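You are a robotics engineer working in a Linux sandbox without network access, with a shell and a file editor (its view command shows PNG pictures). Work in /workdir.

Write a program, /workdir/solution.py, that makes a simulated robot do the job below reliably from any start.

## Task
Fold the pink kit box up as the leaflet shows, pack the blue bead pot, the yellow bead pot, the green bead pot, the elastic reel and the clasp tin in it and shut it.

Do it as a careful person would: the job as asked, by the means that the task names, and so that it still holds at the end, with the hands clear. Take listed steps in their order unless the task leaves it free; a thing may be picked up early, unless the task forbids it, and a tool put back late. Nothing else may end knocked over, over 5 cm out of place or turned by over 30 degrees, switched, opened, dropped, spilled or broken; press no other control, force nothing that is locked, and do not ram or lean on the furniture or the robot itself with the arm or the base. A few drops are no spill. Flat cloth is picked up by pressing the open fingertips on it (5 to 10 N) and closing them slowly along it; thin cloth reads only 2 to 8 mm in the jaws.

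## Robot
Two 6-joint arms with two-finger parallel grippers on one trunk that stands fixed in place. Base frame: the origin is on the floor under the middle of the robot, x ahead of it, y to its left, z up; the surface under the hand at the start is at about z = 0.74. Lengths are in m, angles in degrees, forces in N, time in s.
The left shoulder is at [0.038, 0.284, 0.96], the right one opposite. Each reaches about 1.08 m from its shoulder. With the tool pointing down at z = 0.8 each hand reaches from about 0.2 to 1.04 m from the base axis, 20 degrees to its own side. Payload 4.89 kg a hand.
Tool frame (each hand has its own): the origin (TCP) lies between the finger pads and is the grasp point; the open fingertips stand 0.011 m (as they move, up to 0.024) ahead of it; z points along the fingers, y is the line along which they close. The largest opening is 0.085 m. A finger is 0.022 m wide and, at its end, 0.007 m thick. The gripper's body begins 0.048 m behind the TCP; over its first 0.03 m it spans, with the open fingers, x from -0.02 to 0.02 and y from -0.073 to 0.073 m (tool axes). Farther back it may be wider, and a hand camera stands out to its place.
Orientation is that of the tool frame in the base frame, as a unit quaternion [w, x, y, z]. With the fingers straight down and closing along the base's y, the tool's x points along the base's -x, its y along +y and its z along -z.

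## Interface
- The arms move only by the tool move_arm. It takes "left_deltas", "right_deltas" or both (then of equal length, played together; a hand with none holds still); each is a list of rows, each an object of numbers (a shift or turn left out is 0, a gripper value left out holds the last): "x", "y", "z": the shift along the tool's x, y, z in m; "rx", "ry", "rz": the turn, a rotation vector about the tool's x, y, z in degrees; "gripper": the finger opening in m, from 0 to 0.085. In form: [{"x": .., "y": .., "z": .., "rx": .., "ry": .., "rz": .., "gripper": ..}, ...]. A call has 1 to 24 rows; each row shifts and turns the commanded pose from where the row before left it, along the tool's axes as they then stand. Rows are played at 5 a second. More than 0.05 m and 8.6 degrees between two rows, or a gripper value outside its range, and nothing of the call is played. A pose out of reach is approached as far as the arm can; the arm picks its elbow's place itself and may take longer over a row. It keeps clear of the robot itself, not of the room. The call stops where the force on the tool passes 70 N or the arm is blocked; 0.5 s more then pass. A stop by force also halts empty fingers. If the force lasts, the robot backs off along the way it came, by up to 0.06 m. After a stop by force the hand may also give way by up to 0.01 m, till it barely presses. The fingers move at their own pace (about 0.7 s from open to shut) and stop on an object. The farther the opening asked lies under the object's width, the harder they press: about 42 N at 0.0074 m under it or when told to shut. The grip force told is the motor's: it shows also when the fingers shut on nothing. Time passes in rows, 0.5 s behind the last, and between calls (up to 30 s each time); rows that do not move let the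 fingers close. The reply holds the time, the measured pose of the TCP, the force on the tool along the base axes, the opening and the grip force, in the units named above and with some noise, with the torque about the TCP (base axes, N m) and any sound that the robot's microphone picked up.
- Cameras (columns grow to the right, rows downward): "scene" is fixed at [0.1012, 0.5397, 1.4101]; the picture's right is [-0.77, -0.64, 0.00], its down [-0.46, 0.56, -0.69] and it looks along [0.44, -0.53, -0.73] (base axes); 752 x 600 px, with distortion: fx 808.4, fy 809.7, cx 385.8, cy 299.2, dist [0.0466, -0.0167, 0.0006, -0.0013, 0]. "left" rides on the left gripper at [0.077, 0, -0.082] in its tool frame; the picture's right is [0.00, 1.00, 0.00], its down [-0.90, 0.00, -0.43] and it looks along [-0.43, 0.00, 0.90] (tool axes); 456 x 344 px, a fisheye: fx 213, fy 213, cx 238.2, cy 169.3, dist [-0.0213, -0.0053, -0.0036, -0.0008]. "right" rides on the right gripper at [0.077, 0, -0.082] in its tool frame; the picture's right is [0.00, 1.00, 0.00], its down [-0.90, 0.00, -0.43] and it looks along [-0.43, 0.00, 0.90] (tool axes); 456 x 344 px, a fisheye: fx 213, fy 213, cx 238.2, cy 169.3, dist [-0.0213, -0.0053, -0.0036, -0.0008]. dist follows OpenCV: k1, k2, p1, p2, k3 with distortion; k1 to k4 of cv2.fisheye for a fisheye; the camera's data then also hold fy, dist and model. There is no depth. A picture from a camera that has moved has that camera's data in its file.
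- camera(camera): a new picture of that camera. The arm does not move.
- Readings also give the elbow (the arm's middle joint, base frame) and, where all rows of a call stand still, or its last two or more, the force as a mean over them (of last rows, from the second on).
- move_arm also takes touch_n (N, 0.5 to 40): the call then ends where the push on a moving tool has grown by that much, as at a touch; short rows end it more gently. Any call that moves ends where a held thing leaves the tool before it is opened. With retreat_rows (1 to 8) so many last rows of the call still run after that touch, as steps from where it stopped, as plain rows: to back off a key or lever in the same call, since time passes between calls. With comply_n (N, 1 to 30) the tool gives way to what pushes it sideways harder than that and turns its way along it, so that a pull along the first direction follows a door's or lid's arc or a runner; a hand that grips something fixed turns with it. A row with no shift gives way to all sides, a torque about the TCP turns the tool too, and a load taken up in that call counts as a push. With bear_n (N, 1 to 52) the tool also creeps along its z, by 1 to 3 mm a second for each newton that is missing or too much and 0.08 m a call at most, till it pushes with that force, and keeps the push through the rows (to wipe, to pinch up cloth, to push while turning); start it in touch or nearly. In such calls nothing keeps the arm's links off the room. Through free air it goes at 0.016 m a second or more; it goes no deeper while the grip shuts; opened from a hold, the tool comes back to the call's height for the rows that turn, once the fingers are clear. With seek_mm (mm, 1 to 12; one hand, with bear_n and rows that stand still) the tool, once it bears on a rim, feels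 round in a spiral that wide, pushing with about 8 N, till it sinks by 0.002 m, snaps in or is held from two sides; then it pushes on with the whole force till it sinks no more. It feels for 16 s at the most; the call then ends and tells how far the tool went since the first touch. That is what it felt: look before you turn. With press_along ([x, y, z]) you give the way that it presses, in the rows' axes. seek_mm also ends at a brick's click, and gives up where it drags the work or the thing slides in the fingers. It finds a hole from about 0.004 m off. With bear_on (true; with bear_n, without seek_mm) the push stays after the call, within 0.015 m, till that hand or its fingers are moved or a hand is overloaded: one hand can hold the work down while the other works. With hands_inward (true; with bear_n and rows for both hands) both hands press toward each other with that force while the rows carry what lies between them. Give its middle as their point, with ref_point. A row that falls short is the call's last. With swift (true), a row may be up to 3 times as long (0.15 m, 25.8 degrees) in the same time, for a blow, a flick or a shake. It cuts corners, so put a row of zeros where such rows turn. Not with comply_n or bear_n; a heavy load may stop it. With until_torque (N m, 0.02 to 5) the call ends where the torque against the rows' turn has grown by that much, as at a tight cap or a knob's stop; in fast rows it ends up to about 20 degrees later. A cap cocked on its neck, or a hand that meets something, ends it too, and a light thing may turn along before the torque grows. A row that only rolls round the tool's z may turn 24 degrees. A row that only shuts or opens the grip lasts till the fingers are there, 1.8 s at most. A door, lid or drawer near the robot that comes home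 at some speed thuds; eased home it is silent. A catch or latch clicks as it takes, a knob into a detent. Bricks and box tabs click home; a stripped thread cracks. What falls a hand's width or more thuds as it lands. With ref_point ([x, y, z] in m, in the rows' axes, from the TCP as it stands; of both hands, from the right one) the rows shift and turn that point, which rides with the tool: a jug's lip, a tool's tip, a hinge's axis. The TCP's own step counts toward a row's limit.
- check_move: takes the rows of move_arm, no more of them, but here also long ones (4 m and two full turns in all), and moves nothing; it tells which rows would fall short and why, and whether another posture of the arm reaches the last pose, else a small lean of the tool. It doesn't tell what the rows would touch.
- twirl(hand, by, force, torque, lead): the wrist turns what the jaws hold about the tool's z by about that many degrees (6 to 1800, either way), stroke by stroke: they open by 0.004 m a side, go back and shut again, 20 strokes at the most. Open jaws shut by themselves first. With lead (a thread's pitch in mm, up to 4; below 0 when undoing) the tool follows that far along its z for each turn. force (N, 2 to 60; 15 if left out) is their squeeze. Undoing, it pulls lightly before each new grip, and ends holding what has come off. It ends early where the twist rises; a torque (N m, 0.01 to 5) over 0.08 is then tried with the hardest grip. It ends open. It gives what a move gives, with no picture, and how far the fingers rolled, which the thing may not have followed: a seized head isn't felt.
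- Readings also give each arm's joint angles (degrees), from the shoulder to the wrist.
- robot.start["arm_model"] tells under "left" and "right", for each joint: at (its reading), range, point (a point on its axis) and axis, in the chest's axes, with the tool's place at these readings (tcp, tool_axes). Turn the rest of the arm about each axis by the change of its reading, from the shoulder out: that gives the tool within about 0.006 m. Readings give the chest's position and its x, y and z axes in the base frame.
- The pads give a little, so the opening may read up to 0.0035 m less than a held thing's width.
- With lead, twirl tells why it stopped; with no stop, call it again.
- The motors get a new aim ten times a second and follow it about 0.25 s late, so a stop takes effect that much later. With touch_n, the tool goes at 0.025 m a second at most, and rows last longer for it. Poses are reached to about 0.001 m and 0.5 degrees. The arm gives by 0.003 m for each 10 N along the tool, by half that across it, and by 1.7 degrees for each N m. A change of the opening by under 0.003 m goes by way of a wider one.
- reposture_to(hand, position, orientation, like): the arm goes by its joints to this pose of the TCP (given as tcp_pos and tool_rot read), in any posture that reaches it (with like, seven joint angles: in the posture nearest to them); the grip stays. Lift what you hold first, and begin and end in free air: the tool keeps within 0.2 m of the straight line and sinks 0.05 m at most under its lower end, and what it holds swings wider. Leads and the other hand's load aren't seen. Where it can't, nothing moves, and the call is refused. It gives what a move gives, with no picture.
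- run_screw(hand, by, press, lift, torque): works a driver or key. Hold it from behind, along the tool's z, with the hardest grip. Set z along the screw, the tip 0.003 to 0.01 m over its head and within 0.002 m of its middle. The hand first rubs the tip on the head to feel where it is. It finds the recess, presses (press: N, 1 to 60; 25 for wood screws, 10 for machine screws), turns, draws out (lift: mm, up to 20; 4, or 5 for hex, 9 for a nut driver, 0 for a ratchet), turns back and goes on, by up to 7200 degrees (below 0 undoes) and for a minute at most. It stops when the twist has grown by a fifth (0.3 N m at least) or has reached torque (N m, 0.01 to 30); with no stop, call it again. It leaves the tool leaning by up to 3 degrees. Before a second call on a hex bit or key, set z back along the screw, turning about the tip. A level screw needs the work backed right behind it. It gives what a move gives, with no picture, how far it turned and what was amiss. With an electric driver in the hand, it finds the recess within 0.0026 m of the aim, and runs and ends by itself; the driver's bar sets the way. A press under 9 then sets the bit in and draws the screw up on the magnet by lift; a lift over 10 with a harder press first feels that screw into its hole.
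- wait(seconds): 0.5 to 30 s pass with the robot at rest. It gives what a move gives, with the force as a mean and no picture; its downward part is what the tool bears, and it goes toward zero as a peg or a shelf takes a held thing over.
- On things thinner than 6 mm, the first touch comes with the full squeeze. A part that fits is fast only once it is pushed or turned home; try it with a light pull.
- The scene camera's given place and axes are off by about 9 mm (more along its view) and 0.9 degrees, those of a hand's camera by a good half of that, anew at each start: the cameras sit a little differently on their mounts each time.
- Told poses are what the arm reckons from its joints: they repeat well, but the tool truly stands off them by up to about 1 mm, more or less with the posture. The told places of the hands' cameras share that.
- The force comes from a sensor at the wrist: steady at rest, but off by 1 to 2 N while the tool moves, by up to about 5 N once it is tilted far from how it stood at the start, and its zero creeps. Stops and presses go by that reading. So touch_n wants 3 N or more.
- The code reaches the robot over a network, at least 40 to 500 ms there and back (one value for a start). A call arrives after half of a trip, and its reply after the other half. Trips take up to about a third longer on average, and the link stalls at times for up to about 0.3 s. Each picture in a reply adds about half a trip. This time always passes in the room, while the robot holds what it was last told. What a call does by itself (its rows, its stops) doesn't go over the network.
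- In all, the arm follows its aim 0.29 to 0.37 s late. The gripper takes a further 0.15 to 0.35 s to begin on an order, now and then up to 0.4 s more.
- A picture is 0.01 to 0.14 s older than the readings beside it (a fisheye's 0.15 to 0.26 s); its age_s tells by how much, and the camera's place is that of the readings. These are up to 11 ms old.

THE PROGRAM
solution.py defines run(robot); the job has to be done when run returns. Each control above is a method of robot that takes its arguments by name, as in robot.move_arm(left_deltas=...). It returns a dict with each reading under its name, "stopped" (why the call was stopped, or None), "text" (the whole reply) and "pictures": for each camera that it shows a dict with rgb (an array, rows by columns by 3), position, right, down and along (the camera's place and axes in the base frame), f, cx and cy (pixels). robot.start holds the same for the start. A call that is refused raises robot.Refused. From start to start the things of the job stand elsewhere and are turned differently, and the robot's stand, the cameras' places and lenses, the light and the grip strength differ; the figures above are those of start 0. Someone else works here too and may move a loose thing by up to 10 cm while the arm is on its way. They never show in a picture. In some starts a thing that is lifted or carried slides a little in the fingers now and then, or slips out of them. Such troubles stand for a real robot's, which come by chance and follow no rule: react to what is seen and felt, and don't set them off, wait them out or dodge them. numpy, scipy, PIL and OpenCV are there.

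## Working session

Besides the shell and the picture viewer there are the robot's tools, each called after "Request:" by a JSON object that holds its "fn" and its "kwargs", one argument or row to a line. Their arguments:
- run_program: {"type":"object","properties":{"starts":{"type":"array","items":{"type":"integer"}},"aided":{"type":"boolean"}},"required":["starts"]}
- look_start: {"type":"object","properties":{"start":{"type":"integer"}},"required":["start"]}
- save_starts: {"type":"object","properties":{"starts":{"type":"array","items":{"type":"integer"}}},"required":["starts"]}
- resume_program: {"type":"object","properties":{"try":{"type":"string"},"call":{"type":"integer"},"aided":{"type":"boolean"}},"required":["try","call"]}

Start 0 reads:
time_s: 0.0
left_tcp_pos: [0.6624, 0.1885, 0.9929]
left_tool_rot: [0.0, 0.0, 1.0, 0.0]
left_wrist_force: [0.0, 0.0, 0.0]
left_moment: [0.0, 0.0, 0.0]
left_finger_gap: 0.0853
left_grasp_force: 0.1
left_joint angles: [9.0, 21.8, 0.0, 85.9, 107.7, 90.0, 9.0]
left_elbow: [0.215, 0.3881, 1.3549]
right_tcp_pos: [0.5205, -0.2077, 1.0564]
right_tool_rot: [0.0, 0.0, 1.0, 0.0]
right_wrist_force: [0.0, 0.0, 0.0]
right_moment: [0.0, 0.0, 0.0]
right_finger_gap: 0.0853
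right_grasp_force: 0.0
right_joint angles: [9.4, 0.9, 0.0, 101.8, 102.7, 90.0, 9.4]
right_elbow: [0.0652, -0.4121, 1.3848]
chest position: [0.0, -0.0001, 0.96]
chest axes: [[1.0, 0.0, 0.0], [0.0, 1.0, 0.0], [0.0, 0.0, 1.0]]
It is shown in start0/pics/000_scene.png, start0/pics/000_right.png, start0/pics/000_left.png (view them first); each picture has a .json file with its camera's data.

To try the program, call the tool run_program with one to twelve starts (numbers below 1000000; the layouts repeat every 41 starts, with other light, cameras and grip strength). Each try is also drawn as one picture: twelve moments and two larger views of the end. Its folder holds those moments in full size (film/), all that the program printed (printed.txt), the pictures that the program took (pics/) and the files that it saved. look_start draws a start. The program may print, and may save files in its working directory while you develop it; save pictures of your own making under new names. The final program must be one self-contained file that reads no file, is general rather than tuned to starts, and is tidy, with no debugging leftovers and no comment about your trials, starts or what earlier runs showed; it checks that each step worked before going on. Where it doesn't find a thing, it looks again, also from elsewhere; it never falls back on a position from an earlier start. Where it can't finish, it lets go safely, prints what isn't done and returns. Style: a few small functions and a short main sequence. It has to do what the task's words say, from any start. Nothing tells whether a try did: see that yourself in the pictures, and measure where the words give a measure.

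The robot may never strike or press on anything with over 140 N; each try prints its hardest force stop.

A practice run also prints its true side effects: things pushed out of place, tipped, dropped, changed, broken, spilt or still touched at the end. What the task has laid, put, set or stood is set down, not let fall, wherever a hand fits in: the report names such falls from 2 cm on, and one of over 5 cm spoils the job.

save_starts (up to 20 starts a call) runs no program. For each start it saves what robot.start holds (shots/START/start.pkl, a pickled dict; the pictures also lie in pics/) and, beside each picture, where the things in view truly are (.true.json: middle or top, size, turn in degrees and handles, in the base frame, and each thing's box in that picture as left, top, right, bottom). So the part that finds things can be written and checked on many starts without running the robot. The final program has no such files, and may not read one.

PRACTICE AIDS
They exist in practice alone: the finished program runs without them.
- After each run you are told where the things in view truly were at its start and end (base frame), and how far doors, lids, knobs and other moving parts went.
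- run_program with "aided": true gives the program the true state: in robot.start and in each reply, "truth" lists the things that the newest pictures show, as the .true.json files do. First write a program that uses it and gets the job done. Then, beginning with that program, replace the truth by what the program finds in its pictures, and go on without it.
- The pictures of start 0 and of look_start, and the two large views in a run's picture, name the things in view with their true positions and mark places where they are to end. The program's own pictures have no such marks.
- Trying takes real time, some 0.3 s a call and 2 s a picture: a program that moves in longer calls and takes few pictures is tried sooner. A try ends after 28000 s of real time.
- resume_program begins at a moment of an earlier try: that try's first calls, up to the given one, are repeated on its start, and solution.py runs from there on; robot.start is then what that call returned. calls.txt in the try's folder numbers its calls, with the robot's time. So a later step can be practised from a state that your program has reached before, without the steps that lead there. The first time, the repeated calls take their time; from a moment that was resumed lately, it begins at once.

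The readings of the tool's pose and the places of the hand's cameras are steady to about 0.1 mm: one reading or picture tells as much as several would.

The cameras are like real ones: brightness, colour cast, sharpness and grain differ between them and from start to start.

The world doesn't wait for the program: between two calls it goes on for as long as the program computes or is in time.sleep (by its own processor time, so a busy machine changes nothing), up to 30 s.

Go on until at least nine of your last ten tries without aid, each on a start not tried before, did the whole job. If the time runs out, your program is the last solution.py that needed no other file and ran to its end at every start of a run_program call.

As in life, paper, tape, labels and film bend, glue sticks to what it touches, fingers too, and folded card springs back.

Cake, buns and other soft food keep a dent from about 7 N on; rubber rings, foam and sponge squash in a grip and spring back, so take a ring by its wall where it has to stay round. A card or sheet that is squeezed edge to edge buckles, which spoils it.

```bash
cd /workdir; ls -laR . | head -50; cat start0/pics/*.json; nproc; python3 -V
```

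```text
.:
total 16
drwxr-xr-x  4 agent agent 4096 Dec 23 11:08 .
drwxr-xr-x 22 root  root  4096 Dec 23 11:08 ..
drwxr-xr-x  2 agent agent 4096 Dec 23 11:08 pics
drwxr-xr-x  3 agent agent 4096 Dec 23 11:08 start0

./pics:
total 8
drwxr-xr-x 2 agent agent 4096 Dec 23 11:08 .
drwxr-xr-x 4 agent agent 4096 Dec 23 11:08 ..

./start0:
total 12
drwxr-xr-x 3 agent agent 4096 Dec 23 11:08 .
drwxr-xr-x 4 agent agent 4096 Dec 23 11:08 ..
drwxr-xr-x 2 agent agent 4096 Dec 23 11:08 pics

./start0/pics:
total 1184
drwxr-xr-x 2 agent agent   4096 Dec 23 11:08 .
drwxr-xr-x 3 agent agent   4096 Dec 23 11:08 ..
-rw-r--r-- 1 agent agent    276 Jan  1  1970 000_left.json
-rw-r--r-- 1 agent agent 217211 Jan  1  1970 000_left.png
-rw-r--r-- 1 agent agent    272 Jan  1  1970 000_right.json
-rw-r--r-- 1 agent agent 227859 Jan  1  1970 000_right.png
-rw-r--r-- 1 agent agent    278 Jan  1  1970 000_scene.json
-rw-r--r-- 1 agent agent 739199 Jan  1  1970 000_scene.png
{"position": [0.5851, 0.1886, 1.0736], "right": [0.0011, 1.0, -0.0006], "down": [0.9032, -0.0007, 0.4292], "along": [0.4292, -0.0009, -0.9032], "f": 213.0, "cx": 238.2, "cy": 169.3, "fy": 213.0, "dist": [-0.0213, -0.0053, -0.0036, -0.0008], "model": "fisheye", "age_s": 0.245}{"position": [0.4434, -0.2081, 1.139], "right": [0.0009, 1.0, 0.0004], "down": [0.9032, -0.0009, 0.4293], "along": [0.4293, -0.0, -0.9032], "f": 213.0, "cx": 238.2, "cy": 169.3, "fy": 213.0, "dist": [-0.0213, -0.0053, -0.0036, -0.0008], "model": "fisheye", "age_s": 0.234}{"position": [0.1012, 0.5397, 1.4101], "right": [-0.7694, -0.6387, 0.0], "down": [-0.4636, 0.5585, -0.6878], "along": [0.4393, -0.5292, -0.7259], "f": 808.4, "cx": 385.8, "cy": 299.2, "fy": 809.7, "dist": [0.0466, -0.0167, 0.0006, -0.0013, 0], "model": "radial", "age_s": 0.093}2
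Python 3.13.15
```

View /workdir/start0/pics/000_scene.png

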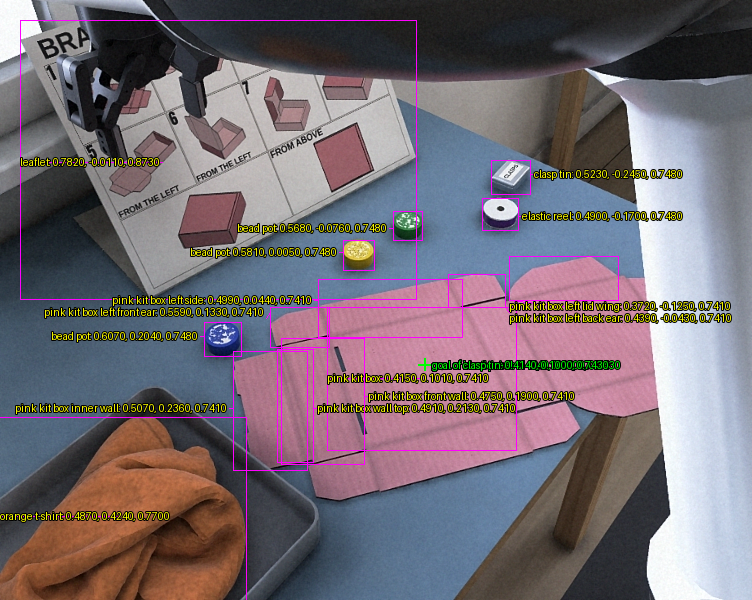

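View /workdir/start0/pics/000_right.png

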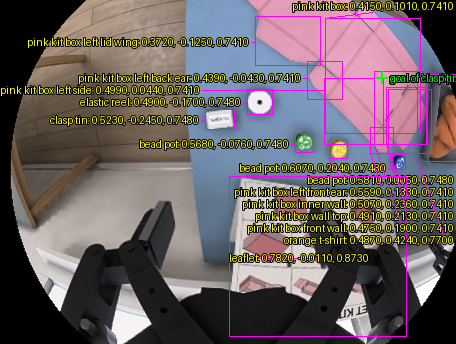

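View /workdir/start0/pics/000_left.png

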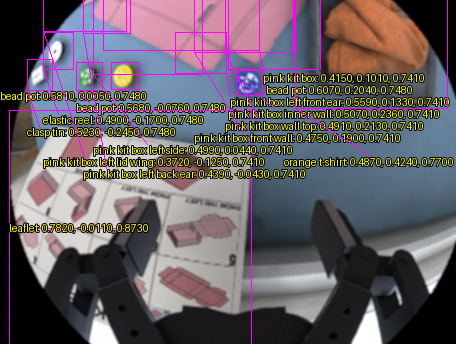

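Request:
{"fn": "save_starts", "kwargs": {
  "starts": [0,1,2,3,4,5,6,7,8,9,10,11,12,13,14,15,16,17,18,19]
}}

```text
shots/0: start.pkl, pics/000_scene.true.json, pics/000_right.true.json, pics/000_left.true.json
shots/1: start.pkl, pics/000_scene.true.json, pics/000_right.true.json, pics/000_left.true.json
shots/2: start.pkl, pics/000_scene.true.json, pics/000_right.true.json, pics/000_left.true.json
shots/3: start.pkl, pics/000_scene.true.json, pics/000_right.true.json, pics/000_left.true.json
shots/4: start.pkl, pics/000_scene.true.json, pics/000_right.true.json, pics/000_left.true.json
shots/5: start.pkl, pics/000_scene.true.json, pics/000_right.true.json, pics/000_left.true.json
shots/6: start.pkl, pics/000_scene.true.json, pics/000_right.true.json, pics/000_left.true.json
shots/7: start.pkl, pics/000_scene.true.json, pics/000_right.true.json, pics/000_left.true.json
shots/8: start.pkl, pics/000_scene.true.json, pics/000_right.true.json, pics/000_left.true.json
shots/9: start.pkl, pics/000_scene.true.json, pics/000_right.true.json, pics/000_left.true.json
shots/10: start.pkl, pics/000_scene.true.json, pics/000_right.true.json, pics/000_left.true.json
shots/11: start.pkl, pics/000_scene.true.json, pics/000_right.true.json, pics/000_left.true.json
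shots/12: start.pkl, pics/000_scene.true.json, pics/000_right.true.json, pics/000_left.true.json
shots/13: start.pkl, pics/000_scene.true.json, pics/000_right.true.json, pics/000_left.true.json
shots/14: start.pkl, pics/000_scene.true.json, pics/000_right.true.json, pics/000_left.true.json
shots/15: start.pkl, pics/000_scene.true.json, pics/000_right.true.json, pics/000_left.true.json
shots/16: start.pkl, pics/000_scene.true.json, pics/000_right.true.json, pics/000_left.true.json
shots/17: start.pkl, pics/000_scene.true.json, pics/000_right.true.json, pics/000_left.true.json
shots/18: start.pkl, pics/000_scene.true.json, pics/000_right.true.json, pics/000_left.true.json
shots/19: start.pkl, pics/000_scene.true.json, pics/000_right.true.json, pics/000_left.true.json
```

```bash
cd /workdir; ls -R shots/0; cat shots/0/pics/000_scene.true.json; echo; python3 -c "
import pickle
d=pickle.load(open('shots/0/start.pkl','rb'))
for k,v in d.items():
    if k!='pictures': print(k, v)
for k,v in d['pictures'].items(): print(k, {a:(b if a!='rgb' else b.shape) for a,b in v.items()})
"; pip list 2>/dev/null
```

```text
shots/0:
pics
start.pkl

shots/0/pics:
000_left.json
000_left.png
000_left.true.json
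000_right.json
000_right.png
000_right.true.json
000_scene.json
000_scene.png
000_scene.true.json
{"time_s": 0.0, "things": [{"name": "pink kit box", "centre": [0.415, 0.101, 0.741], "size": [0.153, 0.163, 0.003], "yaw": 146.0, "tilt": 0, "foot_top_z": [0.74, 0.743], "box": [327, 307, 516, 450]}, {"name": "bead pot", "centre": [0.607, 0.204, 0.748], "size": [0.037, 0.037, 0.017], "yaw": -14.0, "tilt": 0, "foot_top_z": [0.74, 0.757], "box": [204, 322, 241, 356]}, {"name": "pink kit box inside", "top": [0.414, 0.1, 0.743], "size": [0.126, 0.126], "yaw": 146.0}, {"name": "bead pot", "centre": [0.581, 0.005, 0.748], "size": [0.037, 0.037, 0.017], "yaw": -115.0, "tilt": 0, "foot_top_z": [0.74, 0.757], "box": [343, 240, 374, 270]}, {"name": "bead pot", "centre": [0.568, -0.076, 0.748], "size": [0.037, 0.037, 0.017], "yaw": 145.0, "tilt": 0, "foot_top_z": [0.74, 0.757], "box": [393, 211, 422, 240]}, {"name": "elastic reel", "centre": [0.49, -0.17, 0.748], "size": [0.044, 0.044, 0.017], "yaw": -113.0, "tilt": 0, "foot_top_z": [0.74, 0.757], "box": [482, 198, 518, 230]}, {"name": "clasp tin", "centre": [0.523, -0.245, 0.748], "size": [0.051, 0.035, 0.017], "yaw": -84.0, "tilt": 0, "foot_top_z": [0.74, 0.757], "box": [491, 160, 530, 194]}, {"name": "pink kit box left front ear", "centre": [0.559, 0.133, 0.741], "handles": [[0.564, 0.158, 0.741]], "moves": "turns", "axis": [0.83, -0.56, 0.0], "pivot": [0.543, 0.109, 0.741], "now": -0.0, "shut_open": [90.0, 0.0], "box": [270, 307, 329, 347]}, {"name": "leaflet", "centre": [0.782, -0.011, 0.873], "size": [0.42, 0.193, 0.265], "yaw": -100.0, "tilt": 0, "foot_top_z": [0.74, 1.005], "box": [20, 20, 416, 299]}, {"name": "pink kit box inner wall", "centre": [0.507, 0.236, 0.741], "handles": [[0.516, 0.25, 0.741]], "moves": "turns", "axis":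 [0.83, -0.56, 0.0], "pivot": [0.493, 0.216, 0.741], "now": 0.0, "shut_open": [90.0, 0.0], "box": [233, 351, 307, 470]}, {"name": "pink kit box wall top", "centre": [0.491, 0.213, 0.741], "moves": "turns", "axis": [0.83, -0.56, 0.0], "pivot": [0.489, 0.21, 0.741], "now": -0.0, "shut_open": [90.0, 0.0], "box": [277, 349, 313, 462]}, {"name": "pink kit box front wall", "centre": [0.475, 0.19, 0.741], "moves": "turns", "axis": [0.83, -0.56, 0.0], "pivot": [0.461, 0.169, 0.741], "now": -0.0, "shut_open": [90.0, 0.0], "box": [281, 338, 364, 464]}, {"name": "pink kit box left side", "centre": [0.499, 0.044, 0.741], "moves": "turns", "axis": [-0.56, -0.83, 0.0], "pivot": [0.478, 0.058, 0.741], "now": -0.0, "shut_open": [90.0, 0.0], "box": [318, 279, 462, 337]}, {"name": "pink kit box left lid wing", "centre": [0.372, -0.125, 0.741], "handles": [[0.377, -0.143, 0.741]], "moves": "turns", "axis": [-0.56, -0.83, 0.0], "pivot": [0.358, -0.111, 0.741], "now": 0.0, "shut_open": [90.0, 0.0], "box": [509, 256, 618, 300]}, {"name": "pink kit box left back ear", "centre": [0.439, -0.043, 0.741], "handles": [[0.419, -0.056, 0.741]], "moves": "turns", "axis": [-0.83, 0.56, 0.0], "pivot": [0.456, -0.021, 0.741], "now": 0.0, "shut_open": [90.0, 0.0], "box": [448, 274, 505, 307]}, {"name": "orange t-shirt", "centre": [0.487, 0.424, 0.77], "corners": [[0.376, 0.459, 0.749], [0.425, 0.345, 0.775], [0.586, 0.333, 0.752], [0.521, 0.534, 0.752]], "top_z": 0.817, "own_corners": [[0.505, 0.416, 0.745], [0.471, 0.475, 0.745], [0.449, 0.511, 0.749], [0.553, 0.351, 0.745]], "lies_open": 0.24, "neck": [0.487, 0.539, 0.745], "box": [-5, 417, 246, 611]}]}
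stopped None
text time_s: 0.0
left_tcp_pos: [0.6624, 0.1885, 0.9929]
left_tool_rot: [0.0, 0.0, 1.0, 0.0]
left_wrist_force: [0.0, 0.0, 0.0]
left_moment: [0.0, 0.0, 0.0]
left_finger_gap: 0.0853
left_grasp_force: 0.1
left_joint angles: [9.0, 21.8, 0.0, 85.9, 107.7, 90.0, 9.0]
left_elbow: [0.215, 0.3881, 1.3549]
right_tcp_pos: [0.5205, -0.2077, 1.0564]
right_tool_rot: [0.0, 0.0, 1.0, 0.0]
right_wrist_force: [0.0, 0.0, 0.0]
right_moment: [0.0, 0.0, 0.0]
right_finger_gap: 0.0853
right_grasp_force: 0.0
right_joint angles: [9.4, 0.9, 0.0, 101.8, 102.7, 90.0, 9.4]
right_elbow: [0.0652, -0.4121, 1.3848]
chest position: [0.0, -0.0001, 0.96]
chest axes: [[1.0, 0.0, 0.0], [0.0, 1.0, 0.0], [0.0, 0.0, 1.0]]
time_s 0.0
left_tcp_pos [0.6624, 0.1885, 0.9929]
left_tool_rot [0.0, 0.0, 1.0, 0.0]
left_wrist_force [0.0, 0.0, 0.0]
left_moment [0.0, 0.0, 0.0]
left_finger_gap 0.0853
left_grasp_force 0.1
left_joint angles [9.0, 21.8, 0.0, 85.9, 107.7, 90.0, 9.0]
left_elbow [0.215, 0.3881, 1.3549]
right_tcp_pos [0.5205, -0.2077, 1.0564]
right_tool_rot [0.0, 0.0, 1.0, 0.0]
right_wrist_force [0.0, 0.0, 0.0]
right_moment [0.0, 0.0, 0.0]
right_finger_gap 0.0853
right_grasp_force 0.0
right_joint angles [9.4, 0.9, 0.0, 101.8, 102.7, 90.0, 9.4]
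right_elbow [0.0652, -0.4121, 1.3848]
chest position [0.0, -0.0001, 0.96]
chest axes [[1.0, 0.0, 0.0], [0.0, 1.0, 0.0], [0.0, 0.0, 1.0]]
arm_model {'left': {'at': [9.0, 21.82, 0.0, 85.92, 107.73, 89.98, 9.01], 'range': [[-170.0, 170.0], [-95.0, 112.0], [0.0, 0.0], [2.0, 164.0], [-66.0, 273.0], [-170.0, 170.0], [-175.0, 175.0]], 'point': [[0.06, 0.42, 0.0], [0.0384, 0.2837, 0.0], [0.0384, 0.2837, 0.0], [0.215, 0.3884, 0.3945], [0.5837, 0.3299, 0.2751], [0.5638, 0.2045, 0.2751], [0.6626, 0.1888, 0.1751]], 'axis': [[0.0, 0.0, -1.0], [0.1565, 0.9877, 0.0], [0.0, 0.0, 0.0], [0.1565, 0.9877, 0.0], [-0.1565, -0.9877, 0.0], [0.9877, -0.1565, -0.0002], [0.0003, 0.0003, 1.0]], 'slides': [False, False, False, False, False, False, False], 'tcp': [0.6625, 0.1888, 0.033], 'tool_axes': [[-1.0, 0.0, 0.0003], [0.0, 1.0, -0.0003], [-0.0003, -0.0003, -1.0]]}, 'right': {'at': [9.41, 0.88, 0.0, 101.84, 102.73, 89.99, 9.4], 'range': [[-170.0, 170.0], [-95.0, 112.0], [0.0, 0.0], [2.0, 164.0], [-66.0, 273.0], [-170.0, 170.0], [-175.0, 175.0]], 'point': [[0.06, -0.42, 0.0], [0.0374, -0.2839, 0.0], [0.0374, -0.2839, 0.0], [0.0653, -0.412, 0.4249], [0.4425, -0.3495, 0.3386], [0.4218, -0.2242, 0.3386], [0.5204, -0.2078, 0.2386]], 'axis': [[0.0, 0.0, 1.0], [-0.1635, 0.9865, 0.0], [0.0, 0.0, 0.0], [-0.1635, 0.9865, 0.0], [0.1635, -0.9865, 0.0], [-0.9865, -0.1635, 0.0], [0.0, 0.0002, -1.0]], 'slides': [False, False, False, False, False, False, False], 'tcp': [0.5204, -0.2078, 0.0966], 'tool_axes': [[-1.0, -0.0001, 0.0], [-0.0001, 1.0, 0.0002], [0.0, 0.0002, -1.0]]}}
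scene {'position': array([0.1012, 0.5397, 1.4101]), 'right': array([-0.7694, -0.6387,  0.    ]), 'down': array([-0.4636,  0.5585, -0.6878]), 'along': array([ 0.4393, -0.5292, -0.7259]), 'f': 808.4, 'cx': 385.8, 'cy': 299.2, 'fy': 809.7, 'dist': array([ 0.0466, -0.0167,  0.0006, -0.0013,  0.    ]), 'model': 'radial', 'age_s': 0.093, 'rgb': (600, 752, 3)}
right {'position': array([ 0.4434, -0.2081,  1.139 ]), 'right': array([9.e-04, 1.e+00, 4.e-04]), 'down': array([ 9.032e-01, -9.000e-04,  4.293e-01]), 'along': array([ 0.4293, -0.    , -0.9032]), 'f': 213.0, 'cx': 238.2, 'cy': 169.3, 'fy': 213.0, 'dist': array([-0.0213, -0.0053, -0.0036, -0.0008]), 'model': 'fisheye', 'age_s': 0.234, 'rgb': (344, 456, 3)}
left {'position': array([0.5851, 0.1886, 1.0736]), 'right': array([ 1.1e-03,  1.0e+00, -6.0e-04]), 'down': array([ 9.032e-01, -7.000e-04,  4.292e-01]), 'along': array([ 4.292e-01, -9.000e-04, -9.032e-01]), 'f': 213.0, 'cx': 238.2, 'cy': 169.3, 'fy': 213.0, 'dist': array([-0.0213, -0.0053, -0.0036, -0.0008]), 'model': 'fisheye', 'age_s': 0.245, 'rgb': (344, 456, 3)}
```

Request:
{"fn": "save_starts", "kwargs": {
  "starts": [20,21,22,23,24,25,26,27,28,29,30,31,32,33,34,35,36,37,38,39]
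}}

```text
shots/20: start.pkl, pics/000_scene.true.json, pics/000_right.true.json, pics/000_left.true.json
shots/21: start.pkl, pics/000_scene.true.json, pics/000_right.true.json, pics/000_left.true.json
shots/22: start.pkl, pics/000_scene.true.json, pics/000_right.true.json, pics/000_left.true.json
shots/23: start.pkl, pics/000_scene.true.json, pics/000_right.true.json, pics/000_left.true.json
shots/24: start.pkl, pics/000_scene.true.json, pics/000_right.true.json, pics/000_left.true.json
shots/25: start.pkl, pics/000_scene.true.json, pics/000_right.true.json, pics/000_left.true.json
shots/26: start.pkl, pics/000_scene.true.json, pics/000_right.true.json, pics/000_left.true.json
shots/27: start.pkl, pics/000_scene.true.json, pics/000_right.true.json, pics/000_left.true.json
shots/28: start.pkl, pics/000_scene.true.json, pics/000_right.true.json, pics/000_left.true.json
shots/29: start.pkl, pics/000_scene.true.json, pics/000_right.true.json, pics/000_left.true.json
shots/30: start.pkl, pics/000_scene.true.json, pics/000_right.true.json, pics/000_left.true.json
shots/31: start.pkl, pics/000_scene.true.json, pics/000_right.true.json, pics/000_left.true.json
shots/32: start.pkl, pics/000_scene.true.json, pics/000_right.true.json, pics/000_left.true.json
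shots/33: start.pkl, pics/000_scene.true.json, pics/000_right.true.json, pics/000_left.true.json
shots/34: start.pkl, pics/000_scene.true.json, pics/000_right.true.json, pics/000_left.true.json
shots/35: start.pkl, pics/000_scene.true.json, pics/000_right.true.json, pics/000_left.true.json
shots/36: start.pkl, pics/000_scene.true.json, pics/000_right.true.json, pics/000_left.true.json
shots/37: start.pkl, pics/000_scene.true.json, pics/000_right.true.json, pics/000_left.true.json
shots/38: start.pkl, pics/000_scene.true.json, pics/000_right.true.json, pics/000_left.true.json
shots/39: start.pkl, pics/000_scene.true.json, pics/000_right.true.json, pics/000_left.true.json
```

```bash
cd /workdir; mkdir -p dev; cat > dev/mont.py <<'E'
import sys, cv2, numpy as np
def mont(files, cols, out, scale=1.0, labels=None):
    ims=[cv2.imread(f) if isinstance(f,str) else f for f in files]
    ims=[cv2.resize(i,None,fx=scale,fy=scale,interpolation=cv2.INTER_AREA if scale<1 else cv2.INTER_CUBIC) for i in ims]
    h=max(i.shape[0] for i in ims); w=max(i.shape[1] for i in ims)
    rows=(len(ims)+cols-1)//cols
    M=np.zeros((rows*h,cols*w,3),np.uint8)
    for k,i in enumerate(ims):
        i=i.copy()
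        lab=labels[k] if labels else (files[k].split('/')[-1] if isinstance(files[k],str) else str(k))
        cv2.putText(i,str(lab),(4,14),0,0.5,(0,0,0),3);cv2.putText(i,str(lab),(4,14),0,0.5,(0,255,255),1)
        M[(k//cols)*h:(k//cols)*h+i.shape[0],(k%cols)*w:(k%cols)*w+i.shape[1]]=i
    cv2.imwrite(out,M)
if __name__=='__main__':
    mont(sys.argv[4:],int(sys.argv[2]),sys.argv[1],float(sys.argv[3]))
E
python3 -c "
import sys; sys.path.insert(0,'dev')
from mont import mont
mont([f'shots/{i}/pics/000_scene.png' for i in range(12)],4,'dev/m.png',0.6,list(range(12)))
import json,glob
for s in range(40):
    T={}
    for f in glob.glob(f'shots/{s}/pics/*.true.json'):
        for t in json.load(open(f))['things']:
            T[t['name']+str(t.get('centre'))]=t
    b=[t for t in T.values() if t['name']=='pink kit box']
    b=b[0] if b else {}
    print(s,b.get('centre'),b.get('size'),b.get('yaw'),sorted(set(t['name'] for t in T.values() if 'pink kit' not in t['name'])))
"
```

```text
0 [0.415, 0.101, 0.741] [0.153, 0.163, 0.003] 146.0 ['bead pot', 'clasp tin', 'elastic reel', 'leaflet', 'orange t-shirt']
1 [0.341, 0.008, 0.741] [0.153, 0.163, 0.003] -180.0 ['bead pot', 'clasp tin', 'elastic reel', 'grey basket', 'leaflet', 'orange t-shirt']
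2 [0.345, 0.126, 0.741] [0.153, 0.163, 0.003] 166.0 ['bead pot', 'clasp tin', 'elastic reel', 'grey basket', 'leaflet', 'orange t-shirt']
3 [0.574, 0.044, 0.741] [0.153, 0.163, 0.003] 126.0 ['bead pot', 'clasp tin', 'elastic reel']
4 [0.616, 0.07, 0.741] [0.153, 0.163, 0.003] 111.0 ['bead pot', 'clasp tin', 'elastic reel', 'leaflet']
5 [0.329, 0.001, 0.741] [0.153, 0.163, 0.003] -178.0 ['bead pot', 'clasp tin', 'elastic reel', 'leaflet', 'orange t-shirt']
6 [0.572, 0.063, 0.741] [0.153, 0.163, 0.003] 115.0 ['bead pot', 'clasp tin', 'elastic reel', 'leaflet']
7 [0.424, -0.003, 0.741] [0.153, 0.163, 0.003] 170.0 ['bead pot', 'clasp tin', 'elastic reel', 'grey basket', 'leaflet', 'orange t-shirt']
8 [0.589, 0.068, 0.741] [0.153, 0.163, 0.003] 139.0 ['bead pot', 'clasp tin', 'elastic reel', 'leaflet']
9 [0.391, 0.028, 0.741] [0.153, 0.163, 0.003] 167.0 ['bead pot', 'clasp tin', 'elastic reel', 'leaflet', 'orange t-shirt']
10 [0.663, 0.104, 0.741] [0.153, 0.163, 0.003] 123.0 ['bead pot', 'clasp tin', 'elastic reel', 'leaflet']
11 [0.482, -0.079, 0.741] [0.153, 0.163, 0.003] 149.0 ['bead pot', 'clasp tin', 'elastic reel']
12 [0.408, 0.1, 0.741] [0.153, 0.163, 0.003] 174.0 ['bead pot', 'clasp tin', 'elastic reel', 'leaflet', 'orange t-shirt']
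13 [0.337, 0.037, 0.741] [0.153, 0.163, 0.003] 171.0 ['bead pot', 'clasp tin', 'elastic reel', 'grey basket', 'leaflet', 'orange t-shirt']
14 [0.449, 0.029, 0.741] [0.153, 0.163, 0.003] 152.0 ['bead pot', 'clasp tin', 'elastic reel', 'grey basket', 'leaflet', 'orange t-shirt']
15 [0.41, 0.131, 0.741] [0.153, 0.163, 0.003] -170.0 ['bead pot', 'clasp tin', 'elastic reel', 'leaflet', 'orange t-shirt']
16 [0.64, 0.157, 0.741] [0.153, 0.163, 0.003] 127.0 ['bead pot', 'clasp tin', 'elastic reel']
17 [0.396, 0.088, 0.741] [0.153, 0.163, 0.003] -175.0 ['bead pot', 'clasp tin', 'elastic reel', 'leaflet', 'orange t-shirt']
18 [0.342, -0.01, 0.741] [0.153, 0.163, 0.003] -173.0 ['bead pot', 'clasp tin', 'elastic reel', 'grey basket', 'leaflet', 'orange t-shirt']
19 [0.397, 0.041, 0.741] [0.153, 0.163, 0.003] -158.0 ['bead pot', 'clasp tin', 'elastic reel', 'grey basket', 'orange t-shirt']
20 [0.374, -0.128, 0.741] [0.153, 0.163, 0.003] 157.0 ['bead pot', 'clasp tin', 'elastic reel', 'grey basket', 'leaflet', 'orange t-shirt']
21 [0.419, 0.199, 0.741] [0.153, 0.163, 0.003] 156.0 ['bead pot', 'clasp tin', 'elastic reel', 'grey basket', 'leaflet', 'orange t-shirt']
22 [0.368, -0.004, 0.741] [0.153, 0.163, 0.003] -178.0 ['bead pot', 'clasp tin', 'elastic reel', 'grey basket', 'leaflet', 'orange t-shirt']
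23 [0.456, -0.121, 0.741] [0.153, 0.163, 0.003] -165.0 ['bead pot', 'clasp tin', 'elastic reel', 'orange t-shirt']
24 [0.723, 0.017, 0.741] [0.153, 0.163, 0.003] 142.0 ['bead pot', 'clasp tin', 'elastic reel']
25 [0.436, -0.078, 0.741] [0.153, 0.163, 0.003] -169.0 ['bead pot', 'clasp tin', 'elastic reel', 'grey basket', 'leaflet', 'orange t-shirt']
26 [0.6, 0.064, 0.741] [0.153, 0.163, 0.003] 134.0 ['bead pot', 'clasp tin', 'elastic reel', 'leaflet']
27 [0.37, 0.03, 0.741] [0.153, 0.163, 0.003] 178.0 ['bead pot', 'clasp tin', 'elastic reel', 'grey basket', 'leaflet', 'orange t-shirt']
28 [0.363, -0.027, 0.741] [0.153, 0.163, 0.003] 172.0 ['bead pot', 'clasp tin', 'elastic reel', 'grey basket', 'leaflet', 'orange t-shirt']
29 [0.403, 0.142, 0.741] [0.153, 0.163, 0.003] 178.0 ['bead pot', 'clasp tin', 'elastic reel', 'grey basket', 'leaflet', 'orange t-shirt']
30 [0.428, 0.059, 0.741] [0.153, 0.163, 0.003] 169.0 ['bead pot', 'clasp tin', 'elastic reel', 'grey basket', 'orange t-shirt']
31 [0.429, 0.08, 0.741] [0.153, 0.163, 0.003] 166.0 ['bead pot', 'clasp tin', 'elastic reel', 'grey basket', 'orange t-shirt']
32 [0.425, 0.013, 0.741] [0.153, 0.163, 0.003] -179.0 ['bead pot', 'clasp tin', 'elastic reel', 'leaflet', 'orange t-shirt']
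33 [0.391, 0.091, 0.741] [0.153, 0.163, 0.003] 178.0 ['bead pot', 'clasp tin', 'elastic reel', 'grey basket', 'orange t-shirt']
34 [0.332, 0.122, 0.741] [0.153, 0.163, 0.003] -174.0 ['bead pot', 'clasp tin', 'elastic reel', 'grey basket', 'orange t-shirt']
35 [0.617, 0.092, 0.741] [0.153, 0.163, 0.003] 133.0 ['bead pot', 'clasp tin', 'elastic reel', 'leaflet']
36 [0.365, 0.152, 0.741] [0.153, 0.163, 0.003] -167.0 ['bead pot', 'clasp tin', 'elastic reel', 'grey basket', 'leaflet', 'orange t-shirt']
37 [0.501, -0.122, 0.741] [0.153, 0.163, 0.003] -11.0 ['bead pot', 'clasp tin', 'elastic reel', 'grey basket', 'orange t-shirt']
38 [0.317, 0.017, 0.741] [0.153, 0.163, 0.003] 171.0 ['bead pot', 'clasp tin', 'elastic reel', 'leaflet', 'orange t-shirt']
39 [0.603, 0.077, 0.741] [0.153, 0.163, 0.003] 114.0 ['bead pot', 'clasp tin', 'elastic reel', 'leaflet']
```

View /workdir/dev/m.png

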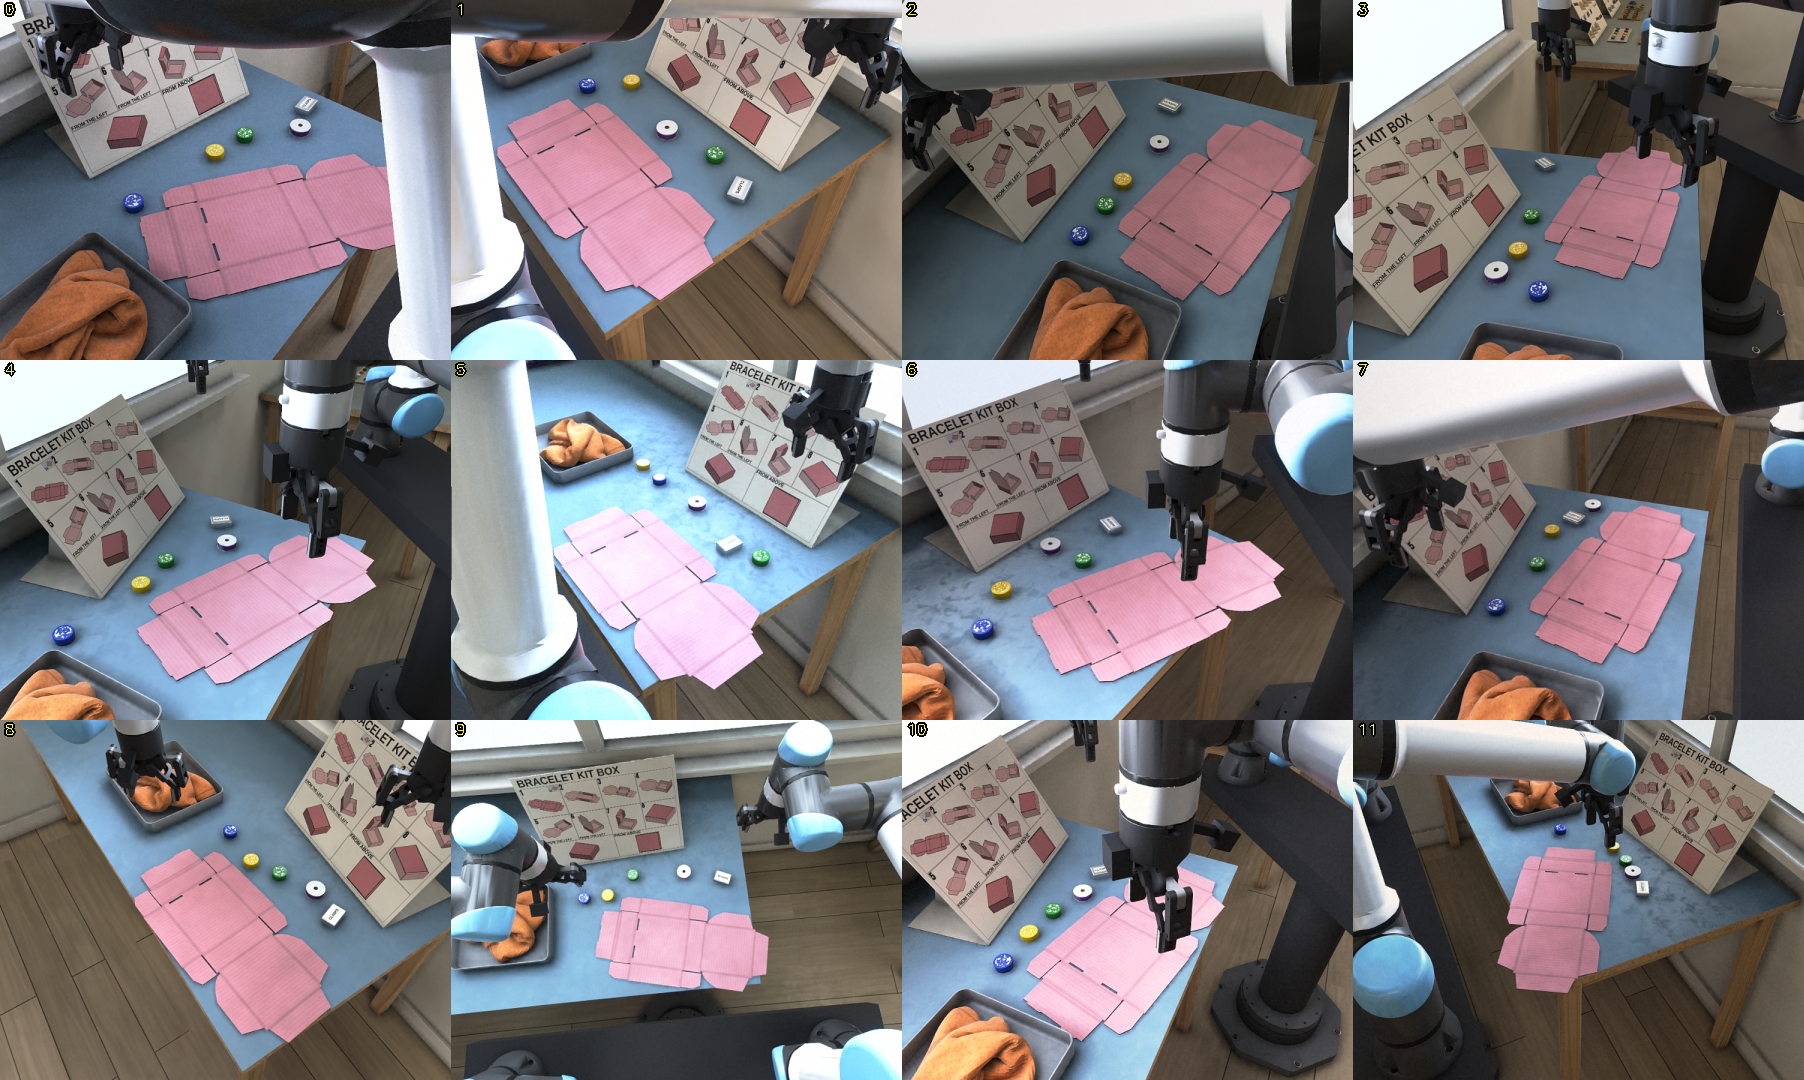

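```bash
cd /workdir; python3 -c "
import sys; sys.path.insert(0,'dev')
from mont import mont
mont([f'shots/{i}/pics/000_scene.png' for i in range(12,40)],6,'dev/m.png',0.42,list(range(12,40)))
import json,glob,numpy as np
np.set_printoptions(precision=4,suppress=True)
acc={}
for s in range(40):
    T={}
    for f in glob.glob(f'shots/{s}/pics/*.true.json'):
        for t in json.load(open(f))['things']:
            T[t['name']+str(t.get('centre'))]=t
    b=[t for t in T.values() if t['name']=='pink kit box'][0]
    c=np.array(b['centre']);a=np.radians(b['yaw'])
    R=np.array([[np.cos(a),-np.sin(a),0],[np.sin(a),np.cos(a),0],[0,0,1]])
    for t in T.values():
        if 'pivot' in t:
            h=t.get('handles',[t['centre']])[0]
            acc.setdefault(t['name'],[]).append(np.r_[(np.array(t['centre'])-c)@R,(np.array(t['pivot'])-c)@R,np.array(t['axis'])@R,(np.array(h)-c)@R,t['shut_open']])
    print(s,[(t['name'][:5],np.round(((np.array(t['centre'])-c)@R)[:2],2).tolist()) for t in T.values() if 'pink' not in t['name'] and 'shirt' not in t['name']])
for k,v in acc.items(): print(k,len(v),np.mean(v,0), np.std(v,0).max())
"
```

```text
0 [('bead ', [-0.1, -0.19]), ('bead ', [-0.19, -0.01]), ('bead ', [-0.23, 0.06]), ('elast', [-0.21, 0.18]), ('clasp', [-0.28, 0.23]), ('leafl', [-0.37, -0.11])]
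1 [('bead ', [-0.13, -0.19]), ('bead ', [-0.21, -0.15]), ('bead ', [-0.22, 0.14]), ('elast', [-0.18, 0.03]), ('clasp', [-0.19, 0.24]), ('leafl', [-0.37, 0.04]), ('grey ', [-0.09, -0.43])]
2 [('bead ', [-0.16, -0.2]), ('bead ', [-0.18, -0.04]), ('bead ', [-0.17, -0.11]), ('elast', [-0.19, 0.1]), ('clasp', [-0.25, 0.23]), ('leafl', [-0.37, -0.08]), ('grey ', [0.01, -0.37])]
3 [('bead ', [-0.06, -0.27]), ('bead ', [-0.15, -0.19]), ('bead ', [-0.17, -0.08]), ('elast', [-0.16, -0.26]), ('clasp', [-0.24, 0.13])]
4 [('bead ', [-0.13, -0.3]), ('bead ', [-0.17, -0.13]), ('bead ', [-0.21, -0.05]), ('elast', [-0.18, 0.1]), ('clasp', [-0.26, 0.14]), ('leafl', [-0.38, -0.09])]
5 [('bead ', [-0.22, -0.21]), ('bead ', [-0.22, -0.29]), ('bead ', [-0.21, 0.16]), ('elast', [-0.23, -0.07]), ('clasp', [-0.19, 0.09]), ('leafl', [-0.41, -0.01])]
6 [('bead ', [-0.08, -0.27]), ('bead ', [-0.16, -0.21]), ('bead ', [-0.17, -0.03]), ('elast', [-0.25, -0.07]), ('clasp', [-0.25, 0.08]), ('leafl', [-0.41, -0.08])]
7 [('bead ', [-0.18, -0.17]), ('bead ', [-0.21, 0.11]), ('bead ', [-0.17, -0.02]), ('elast', [-0.17, 0.25]), ('clasp', [-0.19, 0.18]), ('leafl', [-0.36, -0.02]), ('grey ', [0.01, -0.4])]
8 [('bead ', [-0.18, -0.16]), ('bead ', [-0.16, -0.05]), ('bead ', [-0.19, 0.02]), ('elast', [-0.23, 0.11]), ('clasp', [-0.21, 0.18]), ('leafl', [-0.41, 0.08])]
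9 [('bead ', [-0.1, -0.25]), ('bead ', [-0.12, -0.18]), ('bead ', [-0.2, -0.12]), ('elast', [-0.23, 0.04]), ('clasp', [-0.22, 0.17]), ('leafl', [-0.34, -0.2])]
10 [('bead ', [-0.16, -0.16]), ('bead ', [-0.18, -0.07]), ('bead ', [-0.19, 0.01]), ('elast', [-0.17, 0.09]), ('clasp', [-0.19, 0.18]), ('leafl', [-0.39, 0.02])]
11 [('bead ', [0.05, -0.27]), ('bead ', [-0.12, -0.2]), ('bead ', [-0.16, -0.14]), ('elast', [-0.18, -0.09]), ('clasp', [-0.21, -0.03])]
12 [('bead ', [-0.19, -0.08]), ('bead ', [-0.21, -0.17]), ('bead ', [-0.17, 0.19]), ('elast', [-0.2, 0.03]), ('clasp', [-0.28, 0.29]), ('leafl', [-0.37, 0.01])]
13 [('bead ', [-0.09, -0.2]), ('bead ', [-0.17, 0.15]), ('bead ', [-0.21, -0.06]), ('elast', [-0.23, 0.06]), ('clasp', [-0.22, 0.26]), ('leafl', [-0.36, -0.1]), ('grey ', [-0.03, -0.41])]
14 [('bead ', [-0.17, -0.24]), ('bead ', [-0.2, -0.07]), ('bead ', [-0.08, -0.23]), ('elast', [-0.14, -0.14]), ('clasp', [-0.28, 0.09]), ('grey ', [0.1, -0.36]), ('leafl', [-0.4, -0.08])]
15 [('bead ', [-0.18, -0.03]), ('bead ', [-0.2, 0.04]), ('bead ', [-0.19, 0.11]), ('elast', [-0.18, 0.22]), ('clasp', [-0.09, 0.35]), ('leafl', [-0.36, 0.13])]
16 [('bead ', [-0.17, -0.19]), ('bead ', [-0.31, -0.22]), ('bead ', [-0.26, -0.01]), ('elast', [-0.18, 0.1]), ('clasp', [-0.24, 0.22])]
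17 [('bead ', [-0.22, -0.13]), ('bead ', [-0.11, -0.2]), ('bead ', [-0.19, 0.06]), ('elast', [-0.19, 0.12]), ('clasp', [-0.17, 0.2]), ('leafl', [-0.37, 0.05])]
18 [('bead ', [-0.15, 0.25]), ('bead ', [-0.21, -0.13]), ('bead ', [-0.18, 0.08]), ('elast', [-0.19, -0.02]), ('clasp', [-0.19, 0.32]), ('leafl', [-0.38, 0.07]), ('grey ', [-0.14, -0.39])]
19 [('bead ', [-0.17, -0.23]), ('bead ', [-0.26, -0.15]), ('bead ', [-0.24, 0.01]), ('elast', [-0.2, 0.1]), ('clasp', [-0.18, 0.19]), ('grey ', [-0.26, -0.43])]
20 [('bead ', [-0.14, -0.21]), ('bead ', [-0.15, -0.4]), ('bead ', [-0.06, -0.24]), ('elast', [-0.19, -0.1]), ('clasp', [-0.25, 0.03]), ('leafl', [-0.36, -0.18]), ('grey ', [0.09, -0.47])]
21 [('bead ', [-0.12, -0.16]), ('bead ', [-0.19, -0.03]), ('bead ', [-0.37, 0.18]), ('elast', [-0.22, 0.05]), ('clasp', [-0.2, 0.25]), ('grey ', [0.08, -0.34]), ('leafl', [-0.32, -0.13])]
22 [('bead ', [-0.17, -0.3]), ('bead ', [-0.13, -0.18]), ('bead ', [-0.21, -0.2]), ('elast', [-0.19, -0.07]), ('clasp', [-0.21, 0.14]), ('grey ', [-0.08, -0.49]), ('leafl', [-0.36, -0.12])]
23 [('bead ', [-0.25, -0.06]), ('bead ', [-0.21, -0.22]), ('bead ', [-0.18, -0.01]), ('elast', [-0.19, 0.1]), ('clasp', [-0.16, 0.19])]
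24 [('bead ', [-0.12, -0.23]), ('bead ', [-0.21, -0.12]), ('bead ', [-0.17, -0.04]), ('elast', [-0.18, 0.05]), ('clasp', [-0.19, 0.15])]
25 [('bead ', [-0.18, -0.15]), ('bead ', [-0.2, -0.27]), ('bead ', [-0.21, -0.07]), ('elast', [-0.18, 0.01]), ('clasp', [-0.19, 0.17]), ('leafl', [-0.39, 0.02]), ('grey ', [-0.19, -0.49])]
26 [('bead ', [-0.25, -0.23]), ('bead ', [-0.24, -0.08]), ('bead ', [-0.25, -0.01]), ('elast', [-0.17, -0.16]), ('clasp', [-0.25, 0.1]), ('leafl', [-0.42, -0.03])]
27 [('bead ', [-0.23, -0.2]), ('bead ', [-0.25, -0.27]), ('bead ', [-0.23, -0.03]), ('elast', [-0.23, -0.09]), ('clasp', [-0.21, 0.11]), ('grey ', [-0.09, -0.46]), ('leafl', [-0.41, -0.0])]
28 [('bead ', [-0.21, -0.17]), ('bead ', [-0.25, -0.01]), ('bead ', [-0.3, -0.3]), ('elast', [-0.23, 0.08]), ('clasp', [-0.23, 0.16]), ('leafl', [-0.42, -0.04]), ('grey ', [-0.05, -0.48])]
29 [('bead ', [-0.2, -0.11]), ('bead ', [-0.21, -0.01]), ('bead ', [-0.19, 0.07]), ('elast', [-0.2, 0.18]), ('clasp', [-0.17, 0.32]), ('grey ', [-0.06, -0.35]), ('leafl', [-0.35, 0.04])]
30 [('bead ', [-0.17, -0.1]), ('bead ', [-0.18, -0.02]), ('bead ', [-0.13, -0.22]), ('elast', [-0.2, 0.12]), ('clasp', [-0.2, 0.2]), ('grey ', [0.02, -0.38])]
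31 [('bead ', [-0.21, -0.14]), ('bead ', [-0.18, -0.22]), ('bead ', [-0.21, -0.02]), ('elast', [-0.21, 0.13]), ('clasp', [-0.2, 0.27]), ('grey ', [-0.01, -0.37])]
32 [('bead ', [-0.14, -0.24]), ('bead ', [-0.18, -0.13]), ('bead ', [-0.17, -0.03]), ('elast', [-0.21, 0.06]), ('clasp', [-0.2, 0.19]), ('leafl', [-0.36, -0.05])]
33 [('bead ', [-0.16, -0.08]), ('bead ', [-0.19, 0.02]), ('bead ', [-0.18, 0.08]), ('elast', [-0.17, 0.22]), ('clasp', [-0.23, 0.33]), ('grey ', [-0.08, -0.35])]
34 [('bead ', [-0.21, -0.1]), ('bead ', [-0.24, -0.17]), ('bead ', [-0.23, 0.01]), ('elast', [-0.21, 0.26]), ('clasp', [-0.19, 0.17]), ('grey ', [-0.14, -0.41])]
35 [('bead ', [-0.17, -0.16]), ('bead ', [-0.19, -0.09]), ('bead ', [-0.19, 0.03]), ('elast', [-0.18, 0.12]), ('clasp', [-0.19, 0.22]), ('leafl', [-0.35, 0.06])]
36 [('bead ', [-0.2, -0.05]), ('bead ', [-0.18, -0.13]), ('bead ', [-0.22, 0.01]), ('elast', [-0.18, 0.11]), ('clasp', [-0.15, 0.21]), ('grey ', [-0.2, -0.35]), ('leafl', [-0.35, 0.18])]
37 [('bead ', [0.1, 0.31]), ('bead ', [0.18, 0.1]), ('bead ', [0.13, 0.16]), ('elast', [0.04, 0.38]), ('clasp', [0.19, -0.0]), ('grey ', [-0.08, 0.56])]
38 [('bead ', [-0.16, -0.16]), ('bead ', [-0.2, -0.24]), ('bead ', [-0.19, -0.08]), ('elast', [-0.2, 0.05]), ('clasp', [-0.19, 0.16]), ('leafl', [-0.39, -0.08])]
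39 [('bead ', [-0.17, -0.13]), ('bead ', [-0.12, -0.23]), ('bead ', [-0.18, -0.05]), ('elast', [-0.19, 0.07]), ('clasp', [-0.17, 0.16]), ('leafl', [-0.39, -0.09])]
pink kit box left front ear 27 [-0.1015 -0.1074  0.     -0.1023 -0.0782  0.     -0.9996  0.0003  0.
 -0.0916 -0.1302  0.     90.      0.    ] 0.006446849658993819
pink kit box inner wall 30 [ 0.0001 -0.1632  0.     -0.     -0.1384  0.     -0.9994 -0.0006  0.
  0.     -0.1796  0.     90.      0.    ] 0.006104379071042587
pink kit box wall top 26 [-0.     -0.1351  0.     -0.0002 -0.1315  0.     -0.9994 -0.0006  0.
 -0.     -0.1351  0.     90.      0.    ] 0.006190909851251392
pink kit box front wall 22 [-0.0001 -0.1068  0.     -0.0001 -0.0815  0.     -0.9996 -0.0003  0.
 -0.0001 -0.1068  0.     90.      0.    ] 0.006242248115324243
pink kit box left side 19 [-0.1018  0.0001  0.     -0.0764  0.      0.      0.0002  0.9994  0.
 -0.1018  0.0001  0.     90.      0.    ] 0.006785608612567093
pink kit box left lid wing 34 [-0.0912  0.2116  0.     -0.0719  0.2084  0.      0.0009  0.9998  0.
 -0.1058  0.2232  0.     90.      0.    ] 0.006557114013705681
pink kit box left back ear 31 [-0.1014  0.1063  0.     -0.1023  0.0783  0.      0.9997 -0.0011  0.
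 -0.0913  0.1279  0.     90.      0.    ] 0.006459655419958841
pink kit box lid flap 16 [ 0.0005  0.3051  0.      0.0004  0.2846  0.      0.9996 -0.0025  0.
  0.0006  0.3186  0.     90.      0.    ] 0.004988545183077684
pink kit box lid 19 [ 0.0004  0.2084  0.      0.0003  0.1319  0.      0.9997 -0.0026  0.
  0.0004  0.2084  0.     90.      0.    ] 0.005853729410490178
pink kit box back wall 16 [ 0.0001  0.1069  0.      0.0001  0.0818  0.      0.9993 -0.0018  0.
  0.0001  0.1069  0.     90.      0.    ] 0.006754534463264996
pink kit box right front ear 14 [ 0.1015 -0.1071  0.      0.1022 -0.0779  0.     -0.9998 -0.0023  0.
  0.0975 -0.13    0.     90.      0.    ] 0.006183853420833624
pink kit box right side 10 [ 0.1016  0.0001  0.      0.0765  0.0001  0.      0.0023 -1.0003  0.
  0.1016  0.0001  0.     90.      0.    ] 0.006156436475624418
pink kit box right back ear 10 [ 0.1013  0.1061  0.      0.1023  0.0781  0.      1.0003 -0.0004  0.
  0.0974  0.1276  0.     90.      0.    ] 0.006234673898777169
pink kit box right lid wing 8 [ 0.0913  0.2114  0.      0.0721  0.2086  0.     -0.0009 -0.999   0.
  0.106   0.2229  0.     90.      0.    ] 0.005755047763960516
```

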